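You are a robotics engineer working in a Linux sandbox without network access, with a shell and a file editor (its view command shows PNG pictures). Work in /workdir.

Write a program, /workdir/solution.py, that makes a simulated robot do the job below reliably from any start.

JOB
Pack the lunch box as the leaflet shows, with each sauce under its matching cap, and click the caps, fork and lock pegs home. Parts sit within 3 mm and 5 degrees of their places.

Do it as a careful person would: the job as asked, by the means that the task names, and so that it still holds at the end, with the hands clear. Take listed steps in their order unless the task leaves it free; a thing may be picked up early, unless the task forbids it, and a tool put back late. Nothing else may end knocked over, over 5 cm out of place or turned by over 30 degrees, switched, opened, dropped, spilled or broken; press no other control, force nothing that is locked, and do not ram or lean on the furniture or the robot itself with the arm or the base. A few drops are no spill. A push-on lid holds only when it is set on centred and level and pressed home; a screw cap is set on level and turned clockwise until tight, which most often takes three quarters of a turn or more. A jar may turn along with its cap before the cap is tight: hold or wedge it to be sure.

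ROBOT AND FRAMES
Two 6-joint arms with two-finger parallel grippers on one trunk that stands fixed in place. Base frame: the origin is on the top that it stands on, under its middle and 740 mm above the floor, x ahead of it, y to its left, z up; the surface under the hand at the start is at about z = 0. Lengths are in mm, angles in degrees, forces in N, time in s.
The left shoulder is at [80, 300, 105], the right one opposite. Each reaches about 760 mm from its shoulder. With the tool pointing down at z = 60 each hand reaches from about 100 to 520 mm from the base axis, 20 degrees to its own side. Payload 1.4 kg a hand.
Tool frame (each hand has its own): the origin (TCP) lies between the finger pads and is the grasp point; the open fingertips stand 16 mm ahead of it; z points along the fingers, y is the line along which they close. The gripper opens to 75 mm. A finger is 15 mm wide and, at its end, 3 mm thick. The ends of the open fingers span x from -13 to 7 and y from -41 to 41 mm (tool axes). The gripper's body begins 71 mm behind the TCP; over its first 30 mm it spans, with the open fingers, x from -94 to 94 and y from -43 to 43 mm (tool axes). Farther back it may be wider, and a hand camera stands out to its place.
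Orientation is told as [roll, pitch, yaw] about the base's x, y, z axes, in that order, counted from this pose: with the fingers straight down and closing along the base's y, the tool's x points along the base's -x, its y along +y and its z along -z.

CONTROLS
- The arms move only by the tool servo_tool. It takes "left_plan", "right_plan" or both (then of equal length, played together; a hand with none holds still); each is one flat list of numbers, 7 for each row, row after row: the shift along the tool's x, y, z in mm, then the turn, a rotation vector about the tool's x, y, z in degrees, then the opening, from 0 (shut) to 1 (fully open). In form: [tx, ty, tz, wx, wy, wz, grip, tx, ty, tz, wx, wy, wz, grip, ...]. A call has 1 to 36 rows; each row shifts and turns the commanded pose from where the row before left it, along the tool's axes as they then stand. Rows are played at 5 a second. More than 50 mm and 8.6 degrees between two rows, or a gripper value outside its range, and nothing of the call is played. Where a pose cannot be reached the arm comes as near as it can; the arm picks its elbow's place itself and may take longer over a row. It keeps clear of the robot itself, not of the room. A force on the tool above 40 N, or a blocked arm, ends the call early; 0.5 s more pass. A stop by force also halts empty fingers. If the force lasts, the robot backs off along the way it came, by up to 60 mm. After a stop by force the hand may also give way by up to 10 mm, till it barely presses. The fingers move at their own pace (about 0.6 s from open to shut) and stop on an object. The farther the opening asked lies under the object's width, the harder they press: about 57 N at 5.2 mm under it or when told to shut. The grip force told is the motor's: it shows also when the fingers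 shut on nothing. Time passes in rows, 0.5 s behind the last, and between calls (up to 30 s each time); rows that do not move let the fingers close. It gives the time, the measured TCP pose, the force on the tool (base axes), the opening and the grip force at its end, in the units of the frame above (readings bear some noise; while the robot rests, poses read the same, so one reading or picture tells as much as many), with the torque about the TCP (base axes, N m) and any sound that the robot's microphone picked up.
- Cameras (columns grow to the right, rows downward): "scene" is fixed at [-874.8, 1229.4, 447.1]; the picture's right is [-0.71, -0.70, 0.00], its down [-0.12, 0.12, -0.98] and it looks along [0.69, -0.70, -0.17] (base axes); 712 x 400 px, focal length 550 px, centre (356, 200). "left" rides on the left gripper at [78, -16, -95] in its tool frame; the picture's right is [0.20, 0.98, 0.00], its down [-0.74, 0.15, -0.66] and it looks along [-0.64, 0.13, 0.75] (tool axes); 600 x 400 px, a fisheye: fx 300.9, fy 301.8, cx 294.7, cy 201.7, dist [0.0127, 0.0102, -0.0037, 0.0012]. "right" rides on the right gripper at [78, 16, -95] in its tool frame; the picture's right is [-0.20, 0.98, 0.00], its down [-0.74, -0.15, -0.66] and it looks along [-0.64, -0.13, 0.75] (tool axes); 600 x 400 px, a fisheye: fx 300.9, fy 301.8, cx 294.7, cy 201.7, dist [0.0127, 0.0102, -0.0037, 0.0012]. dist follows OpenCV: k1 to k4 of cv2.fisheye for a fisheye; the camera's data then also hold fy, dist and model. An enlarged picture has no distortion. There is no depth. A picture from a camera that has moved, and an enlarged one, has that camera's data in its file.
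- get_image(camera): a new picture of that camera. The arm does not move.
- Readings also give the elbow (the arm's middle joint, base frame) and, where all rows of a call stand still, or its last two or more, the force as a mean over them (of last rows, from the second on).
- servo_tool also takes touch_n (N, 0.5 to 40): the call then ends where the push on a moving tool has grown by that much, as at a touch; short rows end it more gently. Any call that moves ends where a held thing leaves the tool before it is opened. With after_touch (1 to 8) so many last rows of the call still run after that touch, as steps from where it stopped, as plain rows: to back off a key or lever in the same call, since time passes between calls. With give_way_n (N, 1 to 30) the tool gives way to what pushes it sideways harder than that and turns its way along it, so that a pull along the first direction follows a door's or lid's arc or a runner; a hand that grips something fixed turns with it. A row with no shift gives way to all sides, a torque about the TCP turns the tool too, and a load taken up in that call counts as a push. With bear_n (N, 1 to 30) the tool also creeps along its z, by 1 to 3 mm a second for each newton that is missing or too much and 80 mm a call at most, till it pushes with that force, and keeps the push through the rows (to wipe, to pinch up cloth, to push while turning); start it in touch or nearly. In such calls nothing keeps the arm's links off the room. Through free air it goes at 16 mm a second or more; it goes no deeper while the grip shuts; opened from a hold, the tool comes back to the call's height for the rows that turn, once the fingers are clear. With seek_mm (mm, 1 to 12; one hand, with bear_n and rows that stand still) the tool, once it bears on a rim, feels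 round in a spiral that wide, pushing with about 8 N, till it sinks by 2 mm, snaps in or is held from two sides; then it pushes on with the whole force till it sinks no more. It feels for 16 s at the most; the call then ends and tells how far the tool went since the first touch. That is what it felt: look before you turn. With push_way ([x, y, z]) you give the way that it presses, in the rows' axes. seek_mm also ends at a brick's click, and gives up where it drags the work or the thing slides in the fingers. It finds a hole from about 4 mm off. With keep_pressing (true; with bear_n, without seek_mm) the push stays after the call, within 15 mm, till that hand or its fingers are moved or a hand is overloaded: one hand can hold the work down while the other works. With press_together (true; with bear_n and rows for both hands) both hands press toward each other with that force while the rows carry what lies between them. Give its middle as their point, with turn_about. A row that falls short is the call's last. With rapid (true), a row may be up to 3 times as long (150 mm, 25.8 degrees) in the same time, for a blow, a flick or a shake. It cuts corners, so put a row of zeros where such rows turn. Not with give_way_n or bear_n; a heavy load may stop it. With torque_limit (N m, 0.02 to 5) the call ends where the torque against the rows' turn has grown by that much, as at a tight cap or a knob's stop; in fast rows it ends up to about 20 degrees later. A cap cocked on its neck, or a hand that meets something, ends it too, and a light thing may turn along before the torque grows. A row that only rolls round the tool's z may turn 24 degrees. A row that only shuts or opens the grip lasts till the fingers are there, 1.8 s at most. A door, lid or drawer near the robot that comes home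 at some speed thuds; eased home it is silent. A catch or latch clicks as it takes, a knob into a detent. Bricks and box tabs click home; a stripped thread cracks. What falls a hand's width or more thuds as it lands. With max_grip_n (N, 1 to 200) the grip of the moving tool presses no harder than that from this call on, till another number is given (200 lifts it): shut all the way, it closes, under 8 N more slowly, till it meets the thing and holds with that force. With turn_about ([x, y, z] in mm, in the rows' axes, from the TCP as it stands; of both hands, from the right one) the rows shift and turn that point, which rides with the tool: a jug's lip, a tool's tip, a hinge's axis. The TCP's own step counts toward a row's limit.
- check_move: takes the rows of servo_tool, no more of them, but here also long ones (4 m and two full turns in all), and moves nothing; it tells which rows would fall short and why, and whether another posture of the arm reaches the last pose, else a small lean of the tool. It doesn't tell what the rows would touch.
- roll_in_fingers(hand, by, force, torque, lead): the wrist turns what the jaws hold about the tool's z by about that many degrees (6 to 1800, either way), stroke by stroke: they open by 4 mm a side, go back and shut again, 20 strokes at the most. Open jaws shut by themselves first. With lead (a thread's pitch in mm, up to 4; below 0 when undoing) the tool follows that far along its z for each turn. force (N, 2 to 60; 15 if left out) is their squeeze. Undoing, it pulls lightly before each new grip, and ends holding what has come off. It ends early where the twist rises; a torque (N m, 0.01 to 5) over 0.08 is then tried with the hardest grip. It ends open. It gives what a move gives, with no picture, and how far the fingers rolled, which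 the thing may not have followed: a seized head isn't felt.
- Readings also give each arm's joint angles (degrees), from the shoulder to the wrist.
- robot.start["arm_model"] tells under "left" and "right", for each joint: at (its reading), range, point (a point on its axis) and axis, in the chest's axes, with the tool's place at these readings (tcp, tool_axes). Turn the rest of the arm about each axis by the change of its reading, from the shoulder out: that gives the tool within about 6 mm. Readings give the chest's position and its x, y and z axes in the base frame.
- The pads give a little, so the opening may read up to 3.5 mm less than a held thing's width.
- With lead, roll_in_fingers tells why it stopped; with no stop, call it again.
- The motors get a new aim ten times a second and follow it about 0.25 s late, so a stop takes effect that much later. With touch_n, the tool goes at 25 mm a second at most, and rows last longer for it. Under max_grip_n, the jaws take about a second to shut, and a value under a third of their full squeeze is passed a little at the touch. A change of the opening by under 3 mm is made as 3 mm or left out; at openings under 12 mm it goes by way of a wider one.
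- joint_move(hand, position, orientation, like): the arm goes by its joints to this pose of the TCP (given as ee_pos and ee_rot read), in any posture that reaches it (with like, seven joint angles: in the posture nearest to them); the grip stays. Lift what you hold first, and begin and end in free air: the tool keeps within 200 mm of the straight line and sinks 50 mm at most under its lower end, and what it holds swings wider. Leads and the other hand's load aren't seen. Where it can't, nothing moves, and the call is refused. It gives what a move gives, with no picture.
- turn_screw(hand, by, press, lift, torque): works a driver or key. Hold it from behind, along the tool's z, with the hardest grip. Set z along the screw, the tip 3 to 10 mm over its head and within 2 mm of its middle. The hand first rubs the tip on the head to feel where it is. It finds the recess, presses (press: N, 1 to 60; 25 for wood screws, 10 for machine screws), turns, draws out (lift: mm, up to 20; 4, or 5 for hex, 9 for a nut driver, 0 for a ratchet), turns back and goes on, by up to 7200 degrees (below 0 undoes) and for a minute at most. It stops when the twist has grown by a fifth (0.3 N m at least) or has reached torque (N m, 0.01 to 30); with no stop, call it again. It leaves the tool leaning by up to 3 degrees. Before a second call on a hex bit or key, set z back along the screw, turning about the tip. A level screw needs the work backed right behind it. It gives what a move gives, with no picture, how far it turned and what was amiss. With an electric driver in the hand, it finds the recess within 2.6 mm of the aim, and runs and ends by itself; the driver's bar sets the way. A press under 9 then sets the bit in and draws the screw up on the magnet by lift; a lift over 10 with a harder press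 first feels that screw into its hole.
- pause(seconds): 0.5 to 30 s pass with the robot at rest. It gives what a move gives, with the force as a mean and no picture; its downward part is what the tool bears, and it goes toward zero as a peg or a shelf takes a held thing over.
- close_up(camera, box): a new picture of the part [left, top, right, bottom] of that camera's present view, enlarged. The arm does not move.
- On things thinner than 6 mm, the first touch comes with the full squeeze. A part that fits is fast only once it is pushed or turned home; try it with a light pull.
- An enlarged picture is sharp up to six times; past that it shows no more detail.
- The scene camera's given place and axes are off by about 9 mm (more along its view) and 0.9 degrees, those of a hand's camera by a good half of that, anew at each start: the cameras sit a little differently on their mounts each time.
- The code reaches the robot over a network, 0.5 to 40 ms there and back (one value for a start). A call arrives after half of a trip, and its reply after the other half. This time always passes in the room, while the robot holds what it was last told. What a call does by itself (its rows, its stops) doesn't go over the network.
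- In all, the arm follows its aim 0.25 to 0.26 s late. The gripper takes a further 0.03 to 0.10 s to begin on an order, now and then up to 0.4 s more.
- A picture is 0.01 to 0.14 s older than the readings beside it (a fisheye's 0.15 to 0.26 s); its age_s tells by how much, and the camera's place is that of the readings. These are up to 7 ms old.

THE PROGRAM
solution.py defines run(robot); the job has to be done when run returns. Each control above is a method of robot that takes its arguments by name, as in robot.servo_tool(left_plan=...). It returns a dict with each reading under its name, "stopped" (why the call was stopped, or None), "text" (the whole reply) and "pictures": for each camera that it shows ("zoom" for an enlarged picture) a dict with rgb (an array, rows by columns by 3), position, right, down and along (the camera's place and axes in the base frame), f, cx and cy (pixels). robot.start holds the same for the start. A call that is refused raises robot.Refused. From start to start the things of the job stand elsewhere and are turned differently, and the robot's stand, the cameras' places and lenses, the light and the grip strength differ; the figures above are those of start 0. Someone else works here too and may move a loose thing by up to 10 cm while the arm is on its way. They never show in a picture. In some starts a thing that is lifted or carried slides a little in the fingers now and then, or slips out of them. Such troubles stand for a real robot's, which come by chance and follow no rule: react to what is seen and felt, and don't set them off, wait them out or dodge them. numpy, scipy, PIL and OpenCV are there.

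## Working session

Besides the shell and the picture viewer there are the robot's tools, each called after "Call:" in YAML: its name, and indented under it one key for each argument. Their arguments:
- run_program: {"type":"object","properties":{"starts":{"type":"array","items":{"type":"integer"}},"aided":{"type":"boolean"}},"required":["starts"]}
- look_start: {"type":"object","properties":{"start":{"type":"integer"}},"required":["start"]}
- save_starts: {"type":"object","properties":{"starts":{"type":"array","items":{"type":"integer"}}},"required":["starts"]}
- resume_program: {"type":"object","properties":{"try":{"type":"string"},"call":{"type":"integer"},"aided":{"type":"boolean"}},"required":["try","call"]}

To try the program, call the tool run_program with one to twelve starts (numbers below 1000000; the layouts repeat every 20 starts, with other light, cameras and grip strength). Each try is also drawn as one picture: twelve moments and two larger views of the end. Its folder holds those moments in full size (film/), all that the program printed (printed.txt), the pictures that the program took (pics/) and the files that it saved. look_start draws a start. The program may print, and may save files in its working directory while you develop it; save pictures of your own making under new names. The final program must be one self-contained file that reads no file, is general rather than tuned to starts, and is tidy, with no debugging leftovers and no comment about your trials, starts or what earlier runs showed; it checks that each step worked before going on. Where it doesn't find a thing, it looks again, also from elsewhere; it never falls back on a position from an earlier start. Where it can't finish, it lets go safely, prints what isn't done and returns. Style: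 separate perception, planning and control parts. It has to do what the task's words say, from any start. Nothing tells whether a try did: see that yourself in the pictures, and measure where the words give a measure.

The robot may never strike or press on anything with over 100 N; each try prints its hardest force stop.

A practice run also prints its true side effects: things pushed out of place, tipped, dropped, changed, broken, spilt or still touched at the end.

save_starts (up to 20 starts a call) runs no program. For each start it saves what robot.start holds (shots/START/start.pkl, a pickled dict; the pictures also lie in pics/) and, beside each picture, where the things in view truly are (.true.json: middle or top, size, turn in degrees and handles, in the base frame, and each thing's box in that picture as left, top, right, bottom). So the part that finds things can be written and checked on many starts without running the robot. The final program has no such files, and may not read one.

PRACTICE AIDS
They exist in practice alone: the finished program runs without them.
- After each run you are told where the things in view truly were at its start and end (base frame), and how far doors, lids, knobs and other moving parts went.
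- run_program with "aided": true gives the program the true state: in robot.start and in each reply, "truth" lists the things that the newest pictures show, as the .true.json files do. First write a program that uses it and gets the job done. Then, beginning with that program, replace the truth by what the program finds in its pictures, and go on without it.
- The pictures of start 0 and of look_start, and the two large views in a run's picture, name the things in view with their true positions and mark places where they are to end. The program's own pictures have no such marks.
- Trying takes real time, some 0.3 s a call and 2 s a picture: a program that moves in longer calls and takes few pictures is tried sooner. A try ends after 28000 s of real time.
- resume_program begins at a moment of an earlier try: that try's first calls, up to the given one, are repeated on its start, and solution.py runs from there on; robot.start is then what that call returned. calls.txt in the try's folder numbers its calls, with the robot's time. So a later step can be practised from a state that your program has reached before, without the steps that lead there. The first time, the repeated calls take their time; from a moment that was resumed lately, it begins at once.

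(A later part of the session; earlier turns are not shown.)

```bash
cd /workdir && python3 dev/v.py 056_start69 91 106 109 111 128 174 c=3 s=1 2>&1 | tail -3; sed -n 1,130p src/b_models.py
```

```text
# ======================================================================================
# Models: the arms
# ======================================================================================

SIDES = {"left": 1, "right": -1}
JOINT_RANGE = np.array([[-148, 173], [-88, 118], [2, 175], [-88, 88], [2, 178], [-118, 118]])
FLANGE = pose((166.3, 0, -44), [[0, 0, 1], [0, 1, 0], [-1, 0, 0]])
DOWN = pose(axes=np.diag([-1.0, 1.0, -1.0]))
FULL_OPENING = 75.0


def shoulder(side):
    return np.array([60.0, 300.0 * side, 105.0])


def chain(side, angles):
    """The tool's pose at these joint angles or at an array of them, and the frame and axis of each joint."""
    links = [(shoulder(side), (0, 0, -side), 0), ((20, 0, 0), (0, 1, 0), 0), ((0, 0, 264), (0, 1, 0), 90),
             ((245, 0, 60), (0, 1, 0), 0), ((74.05, 0, 0), (0, 0, side), 90), ((0, 0, 0), (-side, 0, 0), 0)]
    frame, joints = np.eye(4), []
    for (place, axis, zero), angle in zip(links, np.moveaxis(angles, -1, 0)):
        frame = frame @ pose(place) @ hinge(axis, angle - zero)
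        joints.append((frame, np.array(axis, float)))
    return frame @ FLANGE, joints


def joints_for(side, tools):
    """Joint angles for one tool pose or an array of them; nan beyond the arm's length."""
    x, y, z = (tools[..., :3, i] for i in range(3))
    wrist = tools[..., :3, 3] - 166.3 * z - 44.0 * x - shoulder(side)
    azimuth = np.arctan2(wrist[..., 1], wrist[..., 0])
    left = np.stack([-np.sin(azimuth), np.cos(azimuth), 0 * azimuth], -1)
    pitch = np.arctan2(-z[..., 2], z[..., 0] * left[..., 1] - z[..., 1] * left[..., 0])
    out = np.hypot(wrist[..., 0], wrist[..., 1]) - 20 - 74.05 * np.cos(pitch)
    up = wrist[..., 2] + 74.05 * np.sin(pitch)
    span = np.hypot(out, up)
    cosine = (264 ** 2 + span ** 2 - 245 ** 2 - 60 ** 2) / (2 * 264 * span)
    upper = np.arctan2(out, up) - np.arccos(np.where(np.abs(cosine) < 1, cosine, np.nan))
    fore = np.arctan2(264 * np.cos(upper) - up, out - 264 * np.sin(upper)) + np.arctan2(60, 245)
    yaw = np.arcsin((z * left).sum(-1))
    roll = np.arctan2(-(x * left).sum(-1), (y * left).sum(-1))
    return np.degrees(np.stack([-side * azimuth, upper, np.pi / 2 + fore - upper, pitch - fore,
                                np.pi / 2 + side * yaw, side * roll], -1))


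# Balls round the left hand's camera, body, heel and fingers: the middle of each in the tool's axes, and its radius.
HAND_BALLS = np.array([(78, -16, -113, 23), (74, -19, -80, 15), (-7, 48, -64, 22), (-7, -48, -64, 22),
                       (-73, 63, -64, 14), (-73, -63, -64, 14), (-9, 35, -11, 17), (-9, -35, -11, 17)])


def foot_margin(side, angles):
    """How far the hand stays from its arm's foot, and from the shoulder that turns on it, at these joint angles."""
    balls, gaps = np.c_[HAND_BALLS[:, :3] * (1, side, 1), np.ones(len(HAND_BALLS))].T, []
    for swing, ahead, half, rounding in ((1, 0, (11, 76, 18), 41), (0, 16, (12, 0, 117), 39)):
        middles = np.swapaxes(chain(side, angles * (swing, 1, 1, 1, 1, 1))[0] @ balls, -1, -2)[..., :3]
        beyond = np.abs(middles - shoulder(side) * (1, 1, 0) - (ahead, 0, 0)) - half
        gaps.append((np.linalg.norm(beyond.clip(0), axis=-1) - rounding - HAND_BALLS[:, 3]).min(-1))
    return np.minimum(*gaps)


def camera_mount(side):
    along, right = np.array([-0.643, 0.133 * side, 0.754]), np.array([0.2026 * side, 0.979, 0])
    along /= np.linalg.norm(along)
    down = np.cross(along, right) / np.linalg.norm(np.cross(along, right))
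    return pose((77.9, -16.1 * side, -94.7), np.c_[np.cross(down, along), down, along])


@dataclass(eq=False)
class Shape:
    """The solids whose outlines show in a picture, and those that take up room if they are others."""
    looks: list
    bulk: list = None
    overlap: tuple = ()  # two of the looks that show only where they overlap
    mark: tuple = None  # a colour, and the height at which the middle shows that colour

    def __post_init__(self):
        self.bulk = self.bulk or [solid for solid in self.looks if not solid.flat]
        self.corners = np.concatenate([solid.corners for solid in self.bulk])
        self.radius = np.linalg.norm(self.corners[:, :2], axis=1).max()
        self.height = self.corners[:, 2].max()


# Cross-sections of a finger in the tool's axes: z, its two edges in x, and its thickness.
FINGER = [(16, -4, 4.4, 2.8), (15, -5.3, 5.4, 3), (5, -14.6, 5.4, 4.7), (-3, -21.6, 5.4, 6.2),
          (-10, -27.8, 5.4, 7.1), (-23, -39.6, 5.4, 12.2), (-43, -87.6, 5.4, 20.6), (-53, -93.6, 5.4, 24.7)]


def finger_sections(opening):
    """The four corners of each cross-section of each finger."""
    sections = []
    for z, back, front, thickness in FINGER:
        inner = max(0, -0.066 * z)
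        sections.append([(front, inner, z), (front, thickness, z), (back, inner, z),
                         (back, inner + 0.7 * (thickness - inner), z)])
    one = np.array(sections) + (0, opening / 2, 0)
    return np.array([one, one * (1, -1, 1)])


@lru_cache(maxsize=64)
def hand_shape(opening):
    fingers = [Solid(np.r_[a, b], "dark") for finger in finger_sections(opening) for a, b in zip(finger, finger[1:])]
    return Shape(fingers, fingers + [block(-130, 6.4, -90, 90, -120, -48), block(-80, 6.4, -40, 40, -260, -120)])


@lru_cache(maxsize=None)
def hand_points(opening):
    """Points along the edges of the fingers and of the gripper's underside, and under the camera and the wrist."""
    half = max(43, opening / 2 + 25)
    body = np.array([(6, -half, -60), (-92, -half, -47), (-92, half, -47), (6, half, -60)])
    edges = [edge for finger in finger_sections(opening) for a, b in zip(finger, finger[1:]) for edge in zip(a, b)]
    edges += zip(body, np.roll(body, 1, 0))
    edges = [np.linspace(a, b, int(np.linalg.norm(b - a) / 3) + 1, endpoint=False) for a, b in edges]
    camera = [(x, y, z) for x, z in ((68, -101), (86, -87), (100, -104)) for y in np.linspace(-33, 33, 5)]
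    wrist = [(x, y, -166) for x in (-85, 5) for y in (-35, 0, 35)]
    return np.concatenate(edges + [camera, wrist])


# ======================================================================================
# Models: the things. Each has its origin in the middle of its foot and its length along x.
# ======================================================================================

BOTH = (1, -1)
# How things may come to lie after a fall: turns about their x, then about their y.
ROLLS = [(0, pitch) for pitch in range(0, 181, 30)]
TOPPLES = [(roll, 0) for roll in (0, 30, 60, 84)] + [(60, 20), (60, -20), (84, 20), (84, -20)]
STAYS_FLAT = [(0, 0), (0, 22), (0, -22), (25, 0), (-25, 0)]
```

View /workdir/pics/m.png

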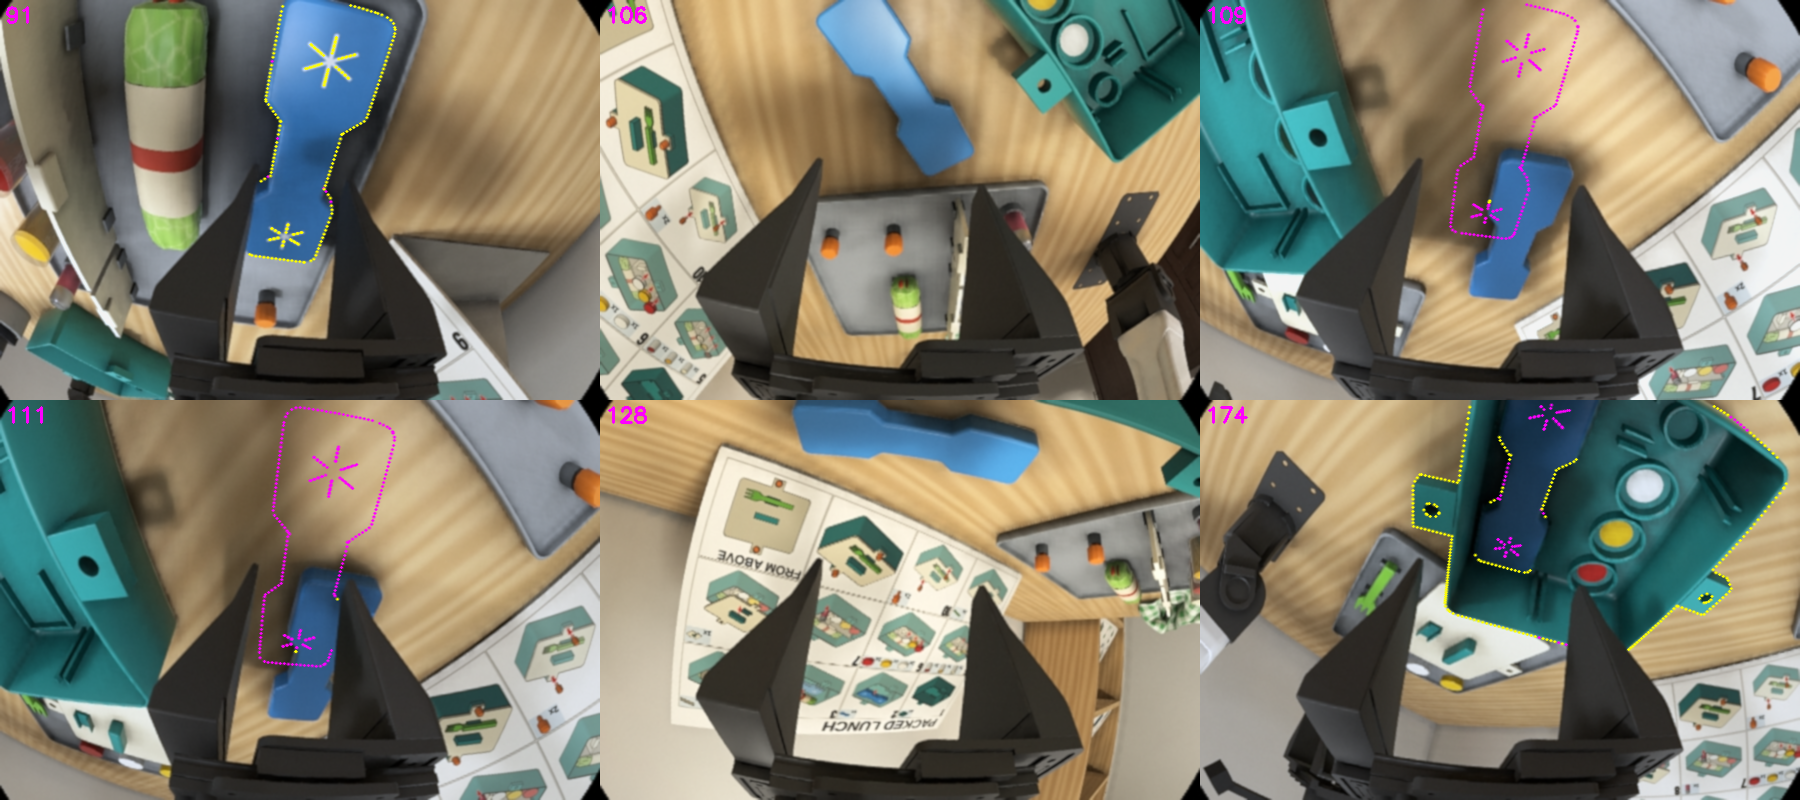

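```bash
cd /workdir && sed -n 130,275p src/b_models.py
```

```text
@dataclass(eq=False)
class Kind:
    """A sort of thing; turned by its period it is the same again, and a round one has none."""
    name: str
    shape: Shape
    period: float
    lies: list = None
    toppled: Shape = None  # how it looks from the side or from below
    in_hand: Shape = None  # how it looks in the fingers, if they squeeze or shade it
    holder: Shape = None  # what it stands in or lies on at first
    vagueness: float = 1.0  # how loosely its outline follows the model
    rest: float = 0.0  # how far its holder raises it
    hollow: bool = False  # whether only a rim tells its underside from its top

    def shape_at(self, frame):
        return self.toppled if self.toppled and tilt_of(frame) > 40 else self.shape


def walls(x, y, thickness, z0, z1, colour):
    return ([block(s * x, s * (x - thickness), -y + 3, y - 3, z0, z1, colour) for s in BOTH]
            + [block(-x + 3, x - 3, s * y, s * (y - thickness), z0, z1, colour) for s in BOTH])


def tray_kind():
    rings = [level(rounded(-145 + cut, 145 - cut, -130 + cut, 130 - cut, 12 - cut), z)
             for cut, z in ((1.7, 0), (0, 11), (1, 12.3))]
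    bulk = walls(144, 129, 3, 1, 13, "grey") + [block(-142, 142, -127, 127, 1, 4, "grey", 10)]
    return Kind("tray", Shape([Solid(np.concatenate(rings), "grey")], bulk), 180, vagueness=8)


def box_kind():
    rings = [level(rounded(-95 + cut, 95 - cut, -75 + cut, 75 - cut, 9.9 - cut), z)
             for cut, z in ((4.7, 0), (0, 4.7), (0, 65.3), (0.7, 66))]
    ears = [block(-14.9, 14.9, s * 73, s * 98.9, 56.3, 66, "teal") for s in BOTH]
    holes = [disc(4.5, 66, "hole", 0, s * 88) for s in BOTH]
    ribs = [block(s * 86, s * 92, -1, 11, 4, 54, "teal") for s in BOTH] + [block(47, 59, -72, -66, 4, 54, "teal")]
    pocket = [block(s * 28, s * 81, y, y + 7, 4, 12, "blue") for s in BOTH for y in (12, 65)]  # it mirrors the pack
    shell = walls(95, 75, 3, 4.7, 66, "teal") + [block(-91, 91, -71, 71, 0.7, 4, "teal", 6)]
    looks = [Solid(np.concatenate(rings), "teal")] + ears + holes
    return Kind("lunch box", Shape(looks, shell + ears + ribs + pocket, mark=("teal", 30)), 180)


def ice_pack_kind():
    lobe = block(29.7, 77.7, -23.5, 23.5, 0, 16, None, 6.4, 1.5).corners
    neck = [(x, s * (y - cut), z) for x, y in ((19.9, 14.5), (29.7, 23.5)) for s in BOTH
            for cut, z in ((1.5, 0), (0, 1.5), (0, 14.5), (1.5, 16))]
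    lobes = [Solid(np.r_[lobe[lobe[:, 0] > 60], neck] * (s, 1, 1), "blue") for s in BOTH]
    stroke = block(3.5, 11.5, -0.05, 0.05, 15.95, 16, "stroke", flat=True)
    stars = [stroke.moved(flat_pose(53.2 * s, 0, 0, yaw)) for s in BOTH for yaw in range(0, 360, 60)]
    shape = Shape(lobes + [block(-23, 23, -14.5, 14.5, 0, 16, "blue", 0, 1.5)] + stars, mark=("blue", 12))
    return Kind("ice pack", shape, 180, STAYS_FLAT)


def wrap_kind():
    def shape(width):
        ring = [(width / 2 * np.cos(angle), 16 * np.sin(angle)) for angle in np.arange(20) * np.pi / 10]
        pieces = [("red", [(-6, 1), (6, 1)])] + [("white", [(6 * s, 1), (36 * s, 1)]) for s in BOTH]
        pieces += [("green", [(36 * s, 0.97), (60 * s, 0.97), (67.7 * s, 0.78)]) for s in BOTH]
        return Shape([Solid([(x, size * y, 16 + size * z) for x, size in profile for y, z in ring], colour)
                      for colour, profile in pieces], mark=("red", 28))
    return Kind("wrap", shape(37), 180, STAYS_FLAT[:2] + [(0, 45)], in_hand=shape(31), vagueness=4)


def divider_kind(name, length):
    plate, handle = (-length / 2, length / 2, -2.05, 2.05), (-14.7, 14.7, -5.8, 5.8)
    body = [block(*plate, 0, 50.7, "cream"), block(*handle, 36, 50.5, "cream")]
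    tops = [block(*plate, 50.7, 50.75, "glare"), block(*handle, 50.5, 50.55, "glare")]
    face = [block(-14.7, 14.7, s * 5.8, s * 5.85, 36, 50.5, "rim", flat=True) for s in BOTH]
    close_by = Shape([body[0], block(-15, 15, -5.9, 5.9, 36, 50.6, "cream", 3, 1.5)])
    holder = Shape([block(s * (length / 2 - 26), s * (length / 2 - 4), -9, 9, 0, 12) for s in BOTH])
    return Kind(name, Shape(body + tops, mark=("cream", 45)), 180, TOPPLES,
                Shape(body + face, mark=("cream", 25)), close_by, holder)


def pot_kind(colour, sauce, through_wall):
    body = lathe([(16.3, 0), (18.1, 1.8), (17.9, 44)], "clear")
    if colour == "white":  # the wall does not change this colour
        shape = Shape([disc(17.1, 38.5, colour), disc(17.6, 44, "rim"), body], mark=(colour, 38.5))
    else:
        shape = Shape([disc(17.1, 38.5, colour), disc(17.4, 44, colour), body], overlap=(0, 1), mark=(colour, 38.5))
    sauce_body = lathe([(17.6, 2), (17.6, 38.5)], through_wall)
    ends = [disc(17.9, 44, "rim"), disc(17.5, 1.5, "rim")]
    toppled = Shape([sauce_body] + ends, [sauce_body, body], mark=(through_wall, 22))
    return Kind(f"{sauce} pot", shape, 0, ROLLS[:5], toppled)


def cap_kind(colour):
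    profile = [(20.45, 0), (20.45, 11), (19.5, 12)]
    looks = lathe(profile[colour == "white":], colour)  # in the shade, a white side is as grey as the tray
    whole = Shape([lathe(profile, colour)], mark=(colour, 6))
    shape = Shape([looks], [lathe(profile)], mark=(colour, 10))
    return Kind(f"{colour} cap", shape, 0, ROLLS[:4], toppled=whole, in_hand=whole, hollow=True)


def shaker_kind():
    body, top = [(10.45, 0), (10.45, 33.8)], [(10.45, 33.8), (10.45, 45.7), (7.8, 49)]
    looks = [lathe([(10.5, 12), (10.5, 34)], "pink"), lathe(top, "metal"), disc(8, 49, "metal")]
    bulk = [lathe(body, "pink"), lathe(top)]
    toppled = Shape(bulk[:1] + looks[1:], bulk, mark=("pink", 20))
    return Kind("shaker", Shape(looks, bulk, mark=("pink", 20)), 0, ROLLS[:5], toppled,
                holder=Shape([lathe([(15, 0), (15, 12)])]), vagueness=2)


def lid_kind():
    ears = [block(-14.8, 14.8, s * 73, s * 98.9, 9.2, 10.8, "white") for s in BOTH]
    fittings = [block(-31.7, 31.7, -3.3, 11.1, 10.8, 31, "teal", 3, 2.5),
                block(-18, 18, -51.6, -32.5, 10.8, 19.2, "teal")]
    looks = [block(-95, 95, -75, 75, 9.2, 10.8, "white", 10, 0.6)] + ears + fittings
    holes = [disc(5, 10.8, "hole", 0, s * 88) for s in BOTH]
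    shape = Shape(looks + holes, looks + [block(-91, 91, -71, 71, 0, 9.2, None, 7)], mark=("teal", 25))
    return Kind("lid", shape, 360, STAYS_FLAT)


def closed_box_kind():
    lid = [[solid.moved(LID_SEAT) for solid in solids] for solids in (LID.shape.looks, LID.shape.bulk)]
    body = [solid for solid in BOX.shape.looks if not solid.flat]
    return Kind("closed box", Shape(body + lid[0], body + lid[1], mark=("teal", 85)), 360)


def fork_kind():
    def plate(*corners):
        return Solid([(x, y, z) for x, y in corners for z in (3, 3.7)], "green")
    head = plate(*[(x, s * y) for x, y in ((21, 6.1), (32.2, 11.9), (44, 11.9)) for s in BOTH])
    tines = [plate((43, s * 11.9), (43, s * 5.9), (64, s * 10.2), (64, s * 8)) for s in BOTH]
    middle = plate((43, 3), (43, -3), (64, 1), (64, -1))
    shape = Shape([block(-63.8, 21.5, -5.7, 5.7, 0, 10.8, "green", 1.3, 1.3), head, middle] + tines, mark=("green", 8))
    return Kind("fork", shape, 360, STAYS_FLAT, holder=Shape([block(-55, 25, -12, 12, -7, 0)]), rest=7)


def peg_kind():
    head = lathe([(7.85, 13.3), (8.85, 14.3), (8.85, 27.1), (6.4, 30)], "orange")
    whole = [head, lathe([(4.3, 0), (4.3, 13.3)], "orange")]
    return Kind("lock peg", Shape([head], whole, mark=("orange", 23)), 0, ROLLS, Shape(whole, mark=("orange", 21)),
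                holder=Shape([lathe([(8, 0), (8, 13)])]))


POT_RINGS = [(-68, -36), (-22, -36), (24, -36)]
LID_SEAT = flat_pose(0, 0, 60)
TRAY, BOX, LID, ICE_PACK, WRAP = tray_kind(), box_kind(), lid_kind(), ice_pack_kind(), wrap_kind()
CLOSED_BOX, SHAKER, FORK, PEG = closed_box_kind(), shaker_kind(), fork_kind(), peg_kind()
LONG_DIVIDER, SHORT_DIVIDER = divider_kind("long divider", 182), divider_kind("short divider", 73)
DIVIDERS = (LONG_DIVIDER, SHORT_DIVIDER)
POTS = {"red": pot_kind("red", "ketchup", "mauve"), "yellow": pot_kind("yellow", "mustard", "tan"),
        "white": pot_kind("white", "mayo", "milky")}
CAPS = {colour: cap_kind(colour) for colour in POTS}
```

```bash
cd /workdir && sed -n 1,330p src/e_plan.py
```

```text
# ======================================================================================
# Planning: the leaflet
# ======================================================================================

PAD = pose((0, 0, 10))  # the middle of the pads' contact, in the tool's axes
LEANS = (0, 6, 12, 18, -6)  # of the tool about its closing line; above zero the camera sinks


@dataclass(eq=False)
class Grasp:
    """Ways for one hand to hold a part that is so wide between the fingers."""
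    hand: Hand
    holds: np.ndarray  # poses of the tool in the part's axes
    width: float
    rises: tuple = (0,)  # how far above its seat the part may be let go; none if it must be taken anew for that
    shallow: bool = False  # whether the fingertips rest on the part

    def only(self, hold):
        return replace(self, holds=hold[None])


@dataclass(eq=False)
class Step:
    """How one part is held and where the leaflet puts it."""
    kind: Kind
    hand: str
    grip: tuple  # where the pads take it, in its own axes
    width: float
    squeeze: float
    onto: Kind
    seat: np.ndarray  # its final pose, in the axes of what it goes onto
    guide: float  # how far above its seat it first comes between guides
    push: float = 0.0  # the force that clicks it home
    proud: float = 3.8  # how far above its seat it may come to rest before it is let go or pushed
    shut: float = 0.0  # the opening asked to hold it; a soft thing is squeezed no further
    tilts: tuple = (0,)  # turns about its length at which it may be set down
    jiggle: tuple = ()  # shifts (x, y) that take it off the rim of a shallow pocket
    guided: bool = True  # whether its seat centres it
    entry: tuple = ()  # (rise, shift, pitch) by which one end goes in first and is set against its wall
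    regrip: tuple = None  # where the pads take it once it is in its clip
    part: Thing = None
    host: Thing = None
    grasp: Grasp = None  # how it was last taken
    spot: np.ndarray = None  # where it is to be put down for another grasp, if anywhere
    goal: np.ndarray = None  # the pose, like seat, that it is brought to
    misses: int = 0
    clicked: bool = False

    @property
    def pushed_in_fingers(self):
        return 0 < 2 * self.push < self.squeeze

    def tool(self, rise, shift=(0, 0), pitch=0):
        """The tool's pose at which the held part is so far above and beside its goal, and pitched about its foot."""
        there = pose(self.goal[:3, 3] + (*shift, 0), turn((0, pitch, 0)) @ self.goal[:3, :3])
        return lifted(self.host.pose @ there @ inverse(self.part.local), rise)

    def offset(self):
        """How the part is shifted and turned from its goal, in the host's axes."""
        there = inverse(self.host.pose) @ self.part.pose
        return np.r_[there[:3, 3] - self.goal[:3, 3], turn_of(there[:3, :3] @ self.goal[:3, :3].T)]

    def nearest_seat(self):
        """The seat, with the part the same way round as it is now."""
        there = inverse(self.host.pose) @ self.part.pose
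        return max(self.seat @ spins(self.kind), key=lambda seat: np.trace(inverse(seat) @ there))

    def error(self):
        """How far the part is beside and above its seat, and how far it is turned or tilted."""
        miss = six_of(inverse(self.host.pose @ self.nearest_seat()) @ self.part.pose)
        return np.linalg.norm(miss[:2]), miss[2], np.linalg.norm(miss[3:6 if self.kind.period else 5])

    def in_seat(self):
        beside, above, turned = self.error()
        if self.jiggle:  # one end may be on the pocket's rim
            top = extent(self.kind.shape.corners, inverse(self.host.pose @ self.seat) @ self.part.pose)[1]
            return beside < 2.6 and top < self.kind.shape.height + 3
        return beside < (2.6 if self.guided else 2.0) and above < 2.6 and turned < 6

    def presume_seated(self, doubt):
        """Takes the part to be in its seat."""
        self.part.reset(self.host, self.nearest_seat(), np.multiply(doubt, (1, 1, 1, 1, 1, bool(self.kind.period))))

    def over_seat(self):
        """Whether a push from above is all that the part may still need."""
        beside, above, turned = self.error()
        return beside < 3 and above < max(self.proud, self.guide - 10) + 2 and turned < 15

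    def off_its_catch(self):
        """Whether the part is down in its clip, but has to be slid along it before it can click."""
        beside, above, turned = self.error()
        return self.push and not self.guided and 1.4 < beside < 10 and above < self.proud and turned < 6


def leaflet_steps(ring_colours):
    """The leaflet's steps in order, for a box whose three rings are marked with these colours."""
    steps = [Step(ICE_PACK, "left", (0, 0, 12), 30, 25, BOX, flat_pose(0, 42, 4), 6.5, proud=2.5, tilts=(0, 4, 7),
                  jiggle=((0, 4), (5, 0), (-5, 0), (1, -5))),
             Step(WRAP, "left", (0, 0, 16), 36, 5, BOX, flat_pose(0, 42, 20), 2, shut=31.3, tilts=(0, 4, 7),
                  guided=False),
             Step(LONG_DIVIDER, "left", (0, 0, 45), 12, 30, BOX, flat_pose(0, 5, 4), 62, proud=42,
                  entry=((68, -3, 2), (66, -3, 5), (65, 2.5, 5), (56.5, 2, 0), (55, 0, 0))),
             Step(SHORT_DIVIDER, "left", (0, 0, 45), 12, 30, BOX, flat_pose(53, -34.5, 4, 90), 62, proud=42)]
    steps += [Step(POTS[colour], "left", (0, 0, 33), 36, 18, BOX, flat_pose(*ring, 4), 10)
              for colour, ring in zip(ring_colours, POT_RINGS)]
    steps += [Step(CAPS[colour], "right", (0, 0, 8.5), 41, 15, POTS[colour], flat_pose(0, 0, 36), 8.5, 15, 4.5)
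              for colour in ring_colours]
    steps += [Step(SHAKER, "left", (0, 0, 41), 21, 15, BOX, flat_pose(75, -36, 4), 12),
              Step(LID, "right", (0, 4, 20), 14, 50, BOX, LID_SEAT, 7),
              Step(FORK, "right", (-8, 0, 11), 12, 30, CLOSED_BOX, flat_pose(8.1, -42, 75.3), 5, 15, 4.5,
                   guided=False, regrip=(-38, 0, 9))]
    return steps + [Step(PEG, "left", (0, 0, 24.5), 18, 50, CLOSED_BOX, flat_pose(0, y, 56), 14.8, 15, 12.5)
                    for y in (88, -88)]


def spins(kind):
    """The turns about its upright axis that leave a thing of this kind the same."""
    return np.array([flat_pose(0, 0, 0, yaw) for yaw in np.arange(0, 360, kind.period or 15)])


def holds_at(grip, yaws, leans):
    """Tool poses that take a thing at the point grip, in the thing's axes."""
    return np.array([pose(grip, turn((0, 0, yaw)) @ turn((0, -lean, 0))) @ DOWN @ inverse(PAD)
                     for lean in leans for yaw in yaws])


def usual_grasp(step, hand):
    grip = step.regrip if step.regrip and step.part.parent is step.host else step.grip
    return Grasp(hand, holds_at(grip, (0, 180) if step.kind.period == 360 else (0,), LEANS), step.width)


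def awkward_grasp(step, hand):
    """Holds for a part that has fallen."""
    if step.kind in DIVIDERS:  # by the ends of the handle, which stands out from the plate
        leans = np.array([-90, -60, -55, -50, -45, -40, 40, 45, 50, 55, 60, 90])
        out = np.sign(leans) * (1.8 + 6 * np.abs(np.sin(np.radians(leans))) + 4.7 * np.cos(np.radians(leans)))
        holds = [holds_at((0, -y, 43), (90,), (lean,))[0] for lean, y in zip(leans, out)]
        return Grasp(hand, np.array(holds), 29.5, (0, 18, 24, 30, 36), shallow=True)
    if step.kind.period:
        return Grasp(hand, holds_at(step.grip, (0, 180), (-35, -20, 28, 40)), step.width, ())
    leans = [sign * lean for sign in BOTH for lean in (20, 30, 40, 45, 50, 60, 75, 90, 110, 130, 135, 140, 160, 180)]
    middle = step.kind.shape.mark[1] if step.kind is PEG else step.kind.shape.height / 2
    heights = middle + (step.grip[2] - middle) * np.clip(1.6 * np.cos(np.radians(leans)), -1, 1)
    holds = [holds_at((0, 0, z), (0,), (lean,))[0] for lean, z in zip(leans, heights)]
    return Grasp(hand, np.array(holds), step.width, ())


# ======================================================================================
# Planning: taking and placing
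# ======================================================================================

MAST = (Shape([lathe([(65, 0), (65, 600)])]), np.eye(4))
TABLE = (Shape([block(-900, 900, -900, 900, -200, 0)]), np.eye(4))
FRONT_EDGE = 470  # the leaflet stands beyond this x
# Merits: of what cannot be done, of the least worth trying, of what will do without more ado, and of the best.
UNFIT, POOREST, FAIR, BEST = -9.0, -0.7, 0.3, 1.44


def body_margin(hand, tools, angles):
    """How far the fingers and the camera stay from the robot's mast, the arm's own foot and the other arm's side."""
    points = np.c_[(0, 0, 10, 1), (-80, 0, -50, 1), camera_mount(hand.side)[:, 3]]
    tip, heel, camera = np.moveaxis((inverse(hand.root) @ tools @ points)[..., :3, :], -1, 0)
    gaps = [(tip, 106), (heel, 92), (camera, 48), (tip - shoulder(hand.side), 85)]
    gaps = [np.linalg.norm(gap[..., :2], axis=-1) - least for gap, least in gaps]
    near, from_foot = (gaps[-1] < 170) & ~np.isnan(angles).any(-1), np.full(gaps[-1].shape, np.inf)
    from_foot[near] = foot_margin(hand.side, angles[near])
    return np.min(gaps + [from_foot] + [hand.side * point[..., 1] + 205 for point in (tip, heel, camera)], axis=0)


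def reach_margin(hand, tools):
    """By about how many degrees the joints stay inside their ranges, and the arm off the robot, at each tool pose."""
    angles = hand.angles_for(tools)
    margins = np.minimum(angles - JOINT_RANGE[:, 0], JOINT_RANGE[:, 1] - angles)
    margins[..., 2] = np.minimum(margins[..., 2], angles[..., 2] - 25)
    return np.minimum(np.nan_to_num(margins.min(-1), nan=-90), 0.5 * body_margin(hand, tools, angles))


def clearance(points, frames, obstacles, enough=6.0):
    """How far the points stay from the obstacles, (shape, pose) each, for each pose that carries them."""
    poses, span = frames.reshape(-1, 4, 4), np.linalg.norm(points, axis=1).max()
    least = np.full(len(poses), enough)
    for shape, frame in obstacles:
        close = np.nonzero(outside(shape, frame, poses[:, :2, 3]) < span + enough)[0]
        for some in np.array_split(close, len(close) // 500 + 1):
            relative = inverse(frame) @ poses[some]
            cloud = points @ np.swapaxes(relative[:, :3, :3], 1, 2) + relative[:, None, :3, 3]
            owner, point = np.nonzero(cloud[..., 2] < shape.height + enough)
            cloud = cloud[owner, point]
            for solid in shape.bulk:
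                near = ((cloud > solid.corners.min(0) - enough) & (cloud < solid.corners.max(0) + enough)).all(-1)
                np.minimum.at(least, some[owner[near]], solid.distance(cloud[near]))
    return least.reshape(frames.shape[:-2])


def headroom(obstacles, place=None):
    """A height at which things pass over the obstacles, or over those near a place."""
    return 14 + max([50] + [extent(shape.corners, frame)[1] for shape, frame in obstacles
                            if place is None or outside(shape, frame, place[:2]) < 90])


def rate(hand, tools, lift, room):
    """Rates tool poses by reach, there and lifted, and by the room for the hand; below zero they will not do."""
    margin = np.minimum(reach_margin(hand, tools), reach_margin(hand, lifted(tools, lift)))
    by_reach, by_room = np.minimum((margin - 2) / 10, 1.2), np.minimum((room + 1) / 5, 1.2)
    front = (tools[..., 0, :] @ np.c_[(-94, 0, -53, 1), (100, 0, -104, 1), (-85, 0, -166, 1)]).max(-1)
    merits = np.minimum(by_reach, by_room) + 0.1 * (by_reach + by_room) - 0.005 * (front - FRONT_EDGE).clip(0)
    for failed in hand.failures:
        near = np.linalg.norm((tools - failed)[..., :3, 3], axis=-1) < 40
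        merits -= 0.3 * (near & (np.einsum("...ij,ij", tools[..., :3, :3], failed[:3, :3]) > 2.8))
    return merits


def weaker(one, other):
    """The merit of two things that both have to work."""
    return np.minimum(one, other) + 0.075 * (np.maximum(one, other) - BEST)


def rate_picks(world, part, frame, grasp):
    """For each hold on a part at this pose: the best spin of the part to take it at, and the merit of that."""
    obstacles, variants = world.obstacles(part) + [TABLE], spins(part.kind)
    tools = frame @ variants @ grasp.holds[:, None]
    room = clearance(hand_points(grasp.width + 12), tools, obstacles)
    merits = rate(grasp.hand, tools, max(headroom(obstacles, frame[:3, 3]) - frame[2, 3], 45), room)
    merits -= 3 * (tools[..., 2, 2] + 0.55).clip(0) + 0.5 * np.abs(tools[..., 2, 1])
    return variants[merits.argmax(1)], merits.max(1)


def goals_for(step, grasp):
    """The poses in the host's axes that the part may be brought to, those at which it is let go, and their costs."""
    half = np.abs(step.kind.shape.corners[:, 1]).max() * (step.kind is not WRAP)
    away = half * np.array([0, 0.2, 1])  # keeps the lower edge off the floor and off the pocket's rim
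    tilted = {tilt: pose(away * np.sin(np.radians(tilt)), turn((tilt, 0, 0))) for tilt in step.tilts}
    options = [(step.seat @ tilted[tilt] @ spin, rise, 0.01 * (tilt + rise))
               for tilt in step.tilts for spin in spins(step.kind) for rise in grasp.rises]
    goals, rises, costs = (np.array(column) for column in zip(*options))
    return goals, np.array([lifted(goal, rise) for goal, rise in zip(goals, rises)]), costs


def rate_places(world, step, grasp):
    """For each hold: the best goal for the part, how far above that it is let go, and the merit."""
    goals, releases, costs = goals_for(step, grasp)
    obstacles, seat = world.obstacles(step.part), (step.host.pose @ step.seat)[:3, 3]
    tools = step.host.pose @ releases @ grasp.holds[:, None]
    room = clearance(hand_points(grasp.width + 5), tools, obstacles)
    merits = rate(grasp.hand, tools, headroom(obstacles, seat) - seat[2] - min(grasp.rises), room) - costs
    best = merits.argmax(1)
    return goals[best], (releases - goals)[best, 2, 3], merits.max(1)


def ways_to_rest(part):
    """The turns from upright at which the part may be put down."""
    if part.kind in DIVIDERS:
        return [(84, 0, 0)] + [(0, 0, 0)] * part.held
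    return [(0, 0, 0)] + [(0, 90, 0)] * (not part.kind.period and (part.kind.hollow or bool(tilt_of(part.pose) > 20)))


def free_spots(world, part):
    """Poses at which the part can rest clear of everything, one array for each way of resting."""
    kind, obstacles = part.kind, world.obstacles(part) + [MAST]
    places = np.mgrid[150:411:26, -416:417:26].reshape(2, -1).T
    places = level(places, world.floor(places))
    for way in ways_to_rest(part):
        rest = resting(kind.shape, turn(way))
        low, high = carry(rest, kind.shape.corners).min(0) - 6, carry(rest, kind.shape.corners).max(0) + 6
        xs, ys = (np.linspace(a, b + 1, int((b - a) / 10) + 1) for a, b in zip(low[:2], high[:2]))
        plot = np.array(list(itertools.product(xs, ys, (7, 60))))
        yaws = range(0, 360, 15) if kind.period or any(way) else (0,)
        frames = np.array([flat_pose(*place, yaw) for place in places for yaw in yaws])
        frames = frames[clearance(plot, frames, obstacles) >= 6]
        if len(frames):
            yield frames[np.random.default_rng(0).permutation(len(frames))[:900]] @ rest


def rate_spots(world, part, spots, grasp):
    """The merit of each hold at each of these poses of the part, which differ only in place and yaw."""
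    relative = spins(part.kind) @ grasp.holds[:, None]
    points, tools = hand_points(grasp.width + 12), spots[0] @ relative
    above_floor = extent(points, tools)[0] - extent(part.kind.shape.corners, spots[0])[0]
    hold, spin = np.nonzero((np.abs(tools[..., 2, 1]) < 0.1) & (above_floor > 0) & (tools[..., 2, 2] < -0.55))
    tools = spots[:, None] @ relative[hold, spin]
    spot, way = np.nonzero(rate(grasp.hand, tools, 70, 6) > FAIR)
    room = np.minimum(clearance(points, tools[spot, way], world.obstacles(part)), above_floor[hold, spin][way])
    merits = np.full((len(spots), len(grasp.holds)), UNFIT)
    np.maximum.at(merits, (spot, hold[way]), rate(grasp.hand, tools[spot, way], 70, room))
    return merits


def plan_pick(world, step):
    """How to take the part, and the pose at which to put it down for another grasp first (or None)."""
    part = step.part
    grasps = [usual_grasp(step, world.hands[step.hand])]
    for widened in (False, True):
        if widened:
            grasps = [make(step, hand) for make in (usual_grasp, awkward_grasp) for hand in world.hands.values()]
        ways = [grasp.only(hold) for grasp in grasps for hold in grasp.holds]
        turned, picks = map(np.concatenate, zip(*[rate_picks(world, part, part.pose, grasp) for grasp in grasps]))
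        onward = np.concatenate([rate_places(world, step, grasp)[2] if grasp.rises else np.full(len(grasp.holds), UNFIT)
                                 for grasp in grasps])
        merits = weaker(picks, onward) - 0.15 * np.abs([way.holds[0, 2, 0] for way in ways])
        options = [(merits.max(), merits.argmax(), None)]
        if merits.max() > FAIR:
            break
    else:
        options += plan_regrasps(world, part, grasps, picks, onward)
    merit, best, spot = max(options, key=lambda option: option[0])
    if merit < POOREST:
        raise Stuck(f"the {part.name} lies where the fingers cannot take it")
    way = ways[best]
    if spot is not None:
        spot = spot @ rate_picks(world, part, spot, way)[0][0] @ inverse(turned[best])
    return way.only(turned[best] @ way.holds[0]), spot


def plan_regrasps(world, part, grasps, picks, onward):
    """The best (merit, hold, first spot) for putting the part down once, twice and so on, on its way to its seat."""
    groups, options = list(free_spots(world, part)), []
    if groups:
        spots = np.concatenate(groups)
        there = np.block([[rate_spots(world, part, group, grasp) for grasp in grasps] for group in groups])
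        for count in range(1, 5):
            via = weaker(there, weaker(there, onward).max(1)[:, None])
            onward = via.max(0)
            best = weaker(picks, onward).argmax()
            options.append((weaker(picks, onward)[best] - 0.12 * count, best, spots[via[:, best].argmax()]))
    return options


def plan_put_down(world, part, grasp):
```

```bash
cd /workdir && sed -n 330,511p src/e_plan.py
```

```text
def plan_put_down(world, part, grasp):
    """Any pose at which the held part can be left."""
    grasp = grasp.only(inverse(part.local))
    rated = [(rate_spots(world, part, spots, grasp)[:, 0], spots) for spots in free_spots(world, part)]
    options = [(merits.max(), spots[merits.argmax()]) for merits, spots in rated if merits.max() > 0]
    if not options:
        raise Stuck(f"there is no place to put the {part.name} down")
    spot = max(options, key=lambda option: option[0])[1]
    return spot @ rate_picks(world, part, spot, grasp)[0][0]


def plan_reach(world, part, grasp):
    """The roll of the hold and the opening that bring the fingers round the part, between what is next to it."""
    options = [(0, 12)] + [(roll, 8) for roll in (0, 4, -4, 7, -7, 10, -10, 14, -14) if not grasp.shallow]
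    options = [(PAD @ pose(axes=turn((roll, 0, 0))) @ inverse(PAD), grasp.width + spare) for roll, spare in options]
    rooms = [clearance(hand_points(opening), part.pose @ grasp.holds @ roll, world.obstacles(part), 1.0)[0]
             for roll, opening in options]
    return options[np.argmax(rooms) if max(rooms) > 0 else 0]


def plan_tamp(world, step, hand):
    """The tool's pose, in the part's axes, at which the shut fingertips touch the middle of its top."""
    holds = holds_at((*step.grip[:2], step.kind.shape.height + 6), range(0, 360, 15), LEANS)
    tools = step.part.pose @ holds
    turns = np.abs([wrap(yaw_of(tool) - yaw_of(hand.tool.pose)) for tool in tools])
    merits = rate(hand, tools, 45, clearance(hand_points(0), tools, world.obstacles(step.part)))
    return holds[(merits - 0.5 * np.abs(holds[:, 2, 0]) - 0.001 * turns).argmax()]


# ======================================================================================
# Planning: where the box stands, and the arms' ways
# ======================================================================================


def box_is_clear(world, box, frames, gap=12.0):
    """Whether the box keeps clear of everything around it at each of these poses."""
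    corners = rounded(-95, 95, -75, 75, 10)
    rim = level(np.r_[np.linspace(corners, np.roll(corners, 1, 0), 8).reshape(-1, 2), rounded(-15, 15, -99, 99, 0)], 8)
    around = [(thing.shape, thing.pose) for thing in world.others(box) if thing.parent is None] + [MAST]
    cloud = rim @ np.swapaxes(frames[:, :2, :3], 1, 2) + frames[:, None, :2, 3]
    inside = [outside(box.shape, np.eye(4), (np.linalg.inv(frames) @ there[:, 3])[:, :2]) == 0 for _, there in around]
    clear = [outside(shape, there, cloud).min(1) > gap for shape, there in around]
    return np.all(clear, axis=0) & ~np.any(inside, axis=0)


def rate_box_poses(world, steps, todo, frames):
    """For each pose of the box, the merit of the hardest of the steps to do."""
    placed, worst, total = {BOX: np.eye(4), CLOSED_BOX: np.eye(4)}, np.full(len(frames), np.inf), 0
    obstacles = [(BOX.shape, np.eye(4))]
    for step in steps:
        host = placed[step.onto]
        if step in todo:
            grasp = (awkward_grasp if lies_flat(step) else usual_grasp)(step, world.hands[step.hand])
            picks = rate_picks(world, step.part, step.part.pose, grasp)[1]
            if not step.part.found or step.part.handled or picks.max() < FAIR:  # its grasp is still open
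                picks[:] = BEST
            _, releases, costs = goals_for(step, grasp)
            tools = host @ releases @ grasp.holds[:, None]
            room = clearance(hand_points(grasp.width + 5), tools, obstacles)
            hold, goal = np.nonzero(room >= min(room.max() - 2, 3))
            lift = headroom(obstacles) - (host @ step.seat)[2, 3]
            merits = rate(grasp.hand, frames[:, None] @ tools[hold, goal], lift, room[hold, goal]) - costs[goal]
            merits = np.minimum(merits, picks[hold]).max(1)
            worst, total = np.minimum(worst, merits), total + merits
        placed[step.kind] = host @ step.seat
        obstacles.append((step.kind.shape, host @ step.seat))
    return worst + 0.3 * total / len(todo)


def lies_flat(step):
    """Whether the step's part is a divider that can only be taken by the ends of its handle."""
    return step.kind in DIVIDERS and step.part.found and tilt_of(step.part.pose) > 45


def plan_box_pose(world, box, steps, todo):
    """Where the box should stand for both arms to reach into it."""
    if rate_box_poses(world, steps, todo, box.pose[None])[0] > 0.9:
        return box.pose
    frames = np.array([flat_pose(x, y, 0, yaw) for x in range(190, 291, 20) for y in range(-80, 121, 20)
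                       for yaw in range(0, 360, 15)])
    frames = frames[box_is_clear(world, box, frames, 18)]
    if not len(frames):
        return box.pose
    turns = np.abs([wrap(yaw_of(frame) - yaw_of(box.pose)) for frame in frames])
    return frames[(rate_box_poses(world, steps, todo, frames) - 0.0003 * turns).argmax()]


def slide(start, goal):
    """Poses on the table from start to goal, close together."""
    turned = wrap(yaw_of(goal) - yaw_of(start))
    count = int(max(np.linalg.norm(goal[:2, 3] - start[:2, 3]) / 10, abs(turned) / 4)) + 1
    return [flat_pose(*(start[:2, 3] + share * (goal[:2, 3] - start[:2, 3])), 0, yaw_of(start) + share * turned)
            for share in np.linspace(0, 1, count + 1)[1:]]


def plan_box_path(world, box, goal):
    """A way for the box to its goal; it is turned at a place where there is room for that."""
    start, best = box.pose, None
    spots = [goal[:2, 3], start[:2, 3]] + [(x, y) for x in (210, 250, 290, 330) for y in range(-120, 121, 20)]
    for spot in spots:
        before, after = flat_pose(*spot, 0, yaw_of(start)), flat_pose(*spot, 0, yaw_of(goal))
        path = np.array(slide(start, before) + slide(before, after) + slide(after, goal))
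        cost = len(path) + 30 * (~box_is_clear(world, box, path)).sum() + 0.05 * max(spot[0] - 250, 0)
        if best is None or cost < best[0]:
            best = cost, path
    return best[1]


def plan_drag(world, hands, box, path):
    """The hand, its hold on the box's wall or ear, its opening, and the part of the path that it can go."""
    grips = [((x, s * 73.5, 57), 0) for x in (-55, -35, 35, 60) for s in BOTH]
    grips += [((s * 93.5, y, 57), 90) for y in (-25, 35) for s in BOTH]
    grips, opening = ([((0, s * 91, 61), 90) for s in BOTH], 46) if box.kind is CLOSED_BOX else (grips, 24)
    chosen = np.concatenate([holds_at(grip, (yaw, yaw + 180), (0, 12)) for grip, yaw in grips])
    room = clearance(hand_points(opening - 4), box.pose @ chosen, world.obstacles())
    options = []
    for hand in hands:
        tools = np.r_[box.pose[None], path][:, None] @ chosen
        margin = np.minimum(reach_margin(hand, tools), reach_margin(hand, lifted(tools, 40)))
        fine = (margin > 6) & (hand.side * tools[..., 1, 3] > -130)
        steps = np.cumprod(fine, axis=0).sum(0) - 1
        for i, count in enumerate(steps):
            if count > 0 and room[i] > 2:
                merit = count + 0.1 * min(margin[:count + 1, i].min(), 20) + 0.5 * room[i]
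                options.append((merit, hand.name, chosen[i], opening, path[:count]))
    return max(options, key=lambda option: option[0])[1:] if options else None


def widest_gap(world, tray):
    """The place on the tray that is farthest from everything found so far."""
    places = carry(tray.pose, level(np.mgrid[-110:111:10, -100:101:10].reshape(2, -1).T, 0))[:, :2]
    return places[np.min([outside(thing.shape, thing.pose, places) for thing in world.others(tray)], axis=0).argmax()]


def plan_view(hand, target, distance=230.0, avoid=()):
    """A tool pose from which the camera has target clear of the fingers, and not from the yaws to avoid."""
    aim = camera_mount(hand.side)[:3, 3] + np.array([-0.38, 0.1 * hand.side, 0.92]) * distance
    options = [(yaw, lean) for yaw in range(-180, 180, 15) for lean in (-10, 0, 10, 20, 30, 40)]
    tools = np.array([flat_pose(*target, yaw) @ pose(axes=turn((0, -lean, 0))) for yaw, lean in options])
    tools = tools @ DOWN @ pose(-aim)
    tools[:, 2, 3] = np.maximum(tools[:, 2, 3], 125)
    yaws, leans = np.array(options).T
    reach = np.linalg.norm(tools[:, :2, 3] - shoulder(hand.side)[:2], axis=1)
    merits = np.minimum(reach_margin(hand, tools), 8) - 0.08 * np.abs(leans) - 0.2 * (170 - reach).clip(0)
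    merits -= 0.02 * np.abs(np.nan_to_num(hand.angles_for(tools)[:, 5])) + 0.2 * (tools[:, 0, 3] - 400).clip(0)
    for yaw in avoid:
        merits -= 6 * (np.abs(wrap(yaws - yaw)) < 50)
    return tools[merits.argmax()], yaws[merits.argmax()]


def straight(start, goal, count):
    change = six_of(inverse(start) @ goal)
    return np.array([start @ pose_of(share * change) for share in np.linspace(0, 1, count + 1)[1:]])


def plan_travel(hand, goal, height, points):
    """Tool poses that raise these points of the tool to height, if the arm can, swing over and come down on goal."""
    start, first, last = hand.tool.pose, hand.joints.angles, hand.angles_for(goal)
    if np.isnan(last).any():
        raise Trouble(f"the {hand.name} arm cannot reach")
    count = int(np.abs(last - first).max() / 2) + 2
    tools = np.array([hand.tool_at(angles) for angles in np.linspace(first, last, count)])
    lowest = np.linspace(start[2, 3], goal[2, 3], count)
    for tool, low in zip(tools, lowest):
        tool[2, 3] = max(tool[2, 3] + height - extent(points, tool)[0], low)
        while tool[2, 3] > low and reach_margin(hand, tool) < 3:
            tool[2, 3] = max(tool[2, 3] - 3, low)
    return np.r_[straight(start, tools[0], 10), tools[1:], straight(tools[-1], goal, 10)]


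def above(tool, distance):
    """The tool drawn back upward, square to its closing line."""
    way = (0, 0, 1) - tool[2, 1] * tool[:3, 1]
    return pose(distance * way / np.linalg.norm(way)) @ tool


def stand_off(world, tool):
    """The tool drawn back so far that the open fingers have room to narrow on their way down."""
    distances = np.arange(30, 101, 10)
    tools = np.array([above(tool, distance) for distance in distances])
    room = clearance(hand_points(FULL_OPENING), tools, world.obstacles())
    return above(tool, distances[np.minimum(room, 3).argmax()] + 15)
```

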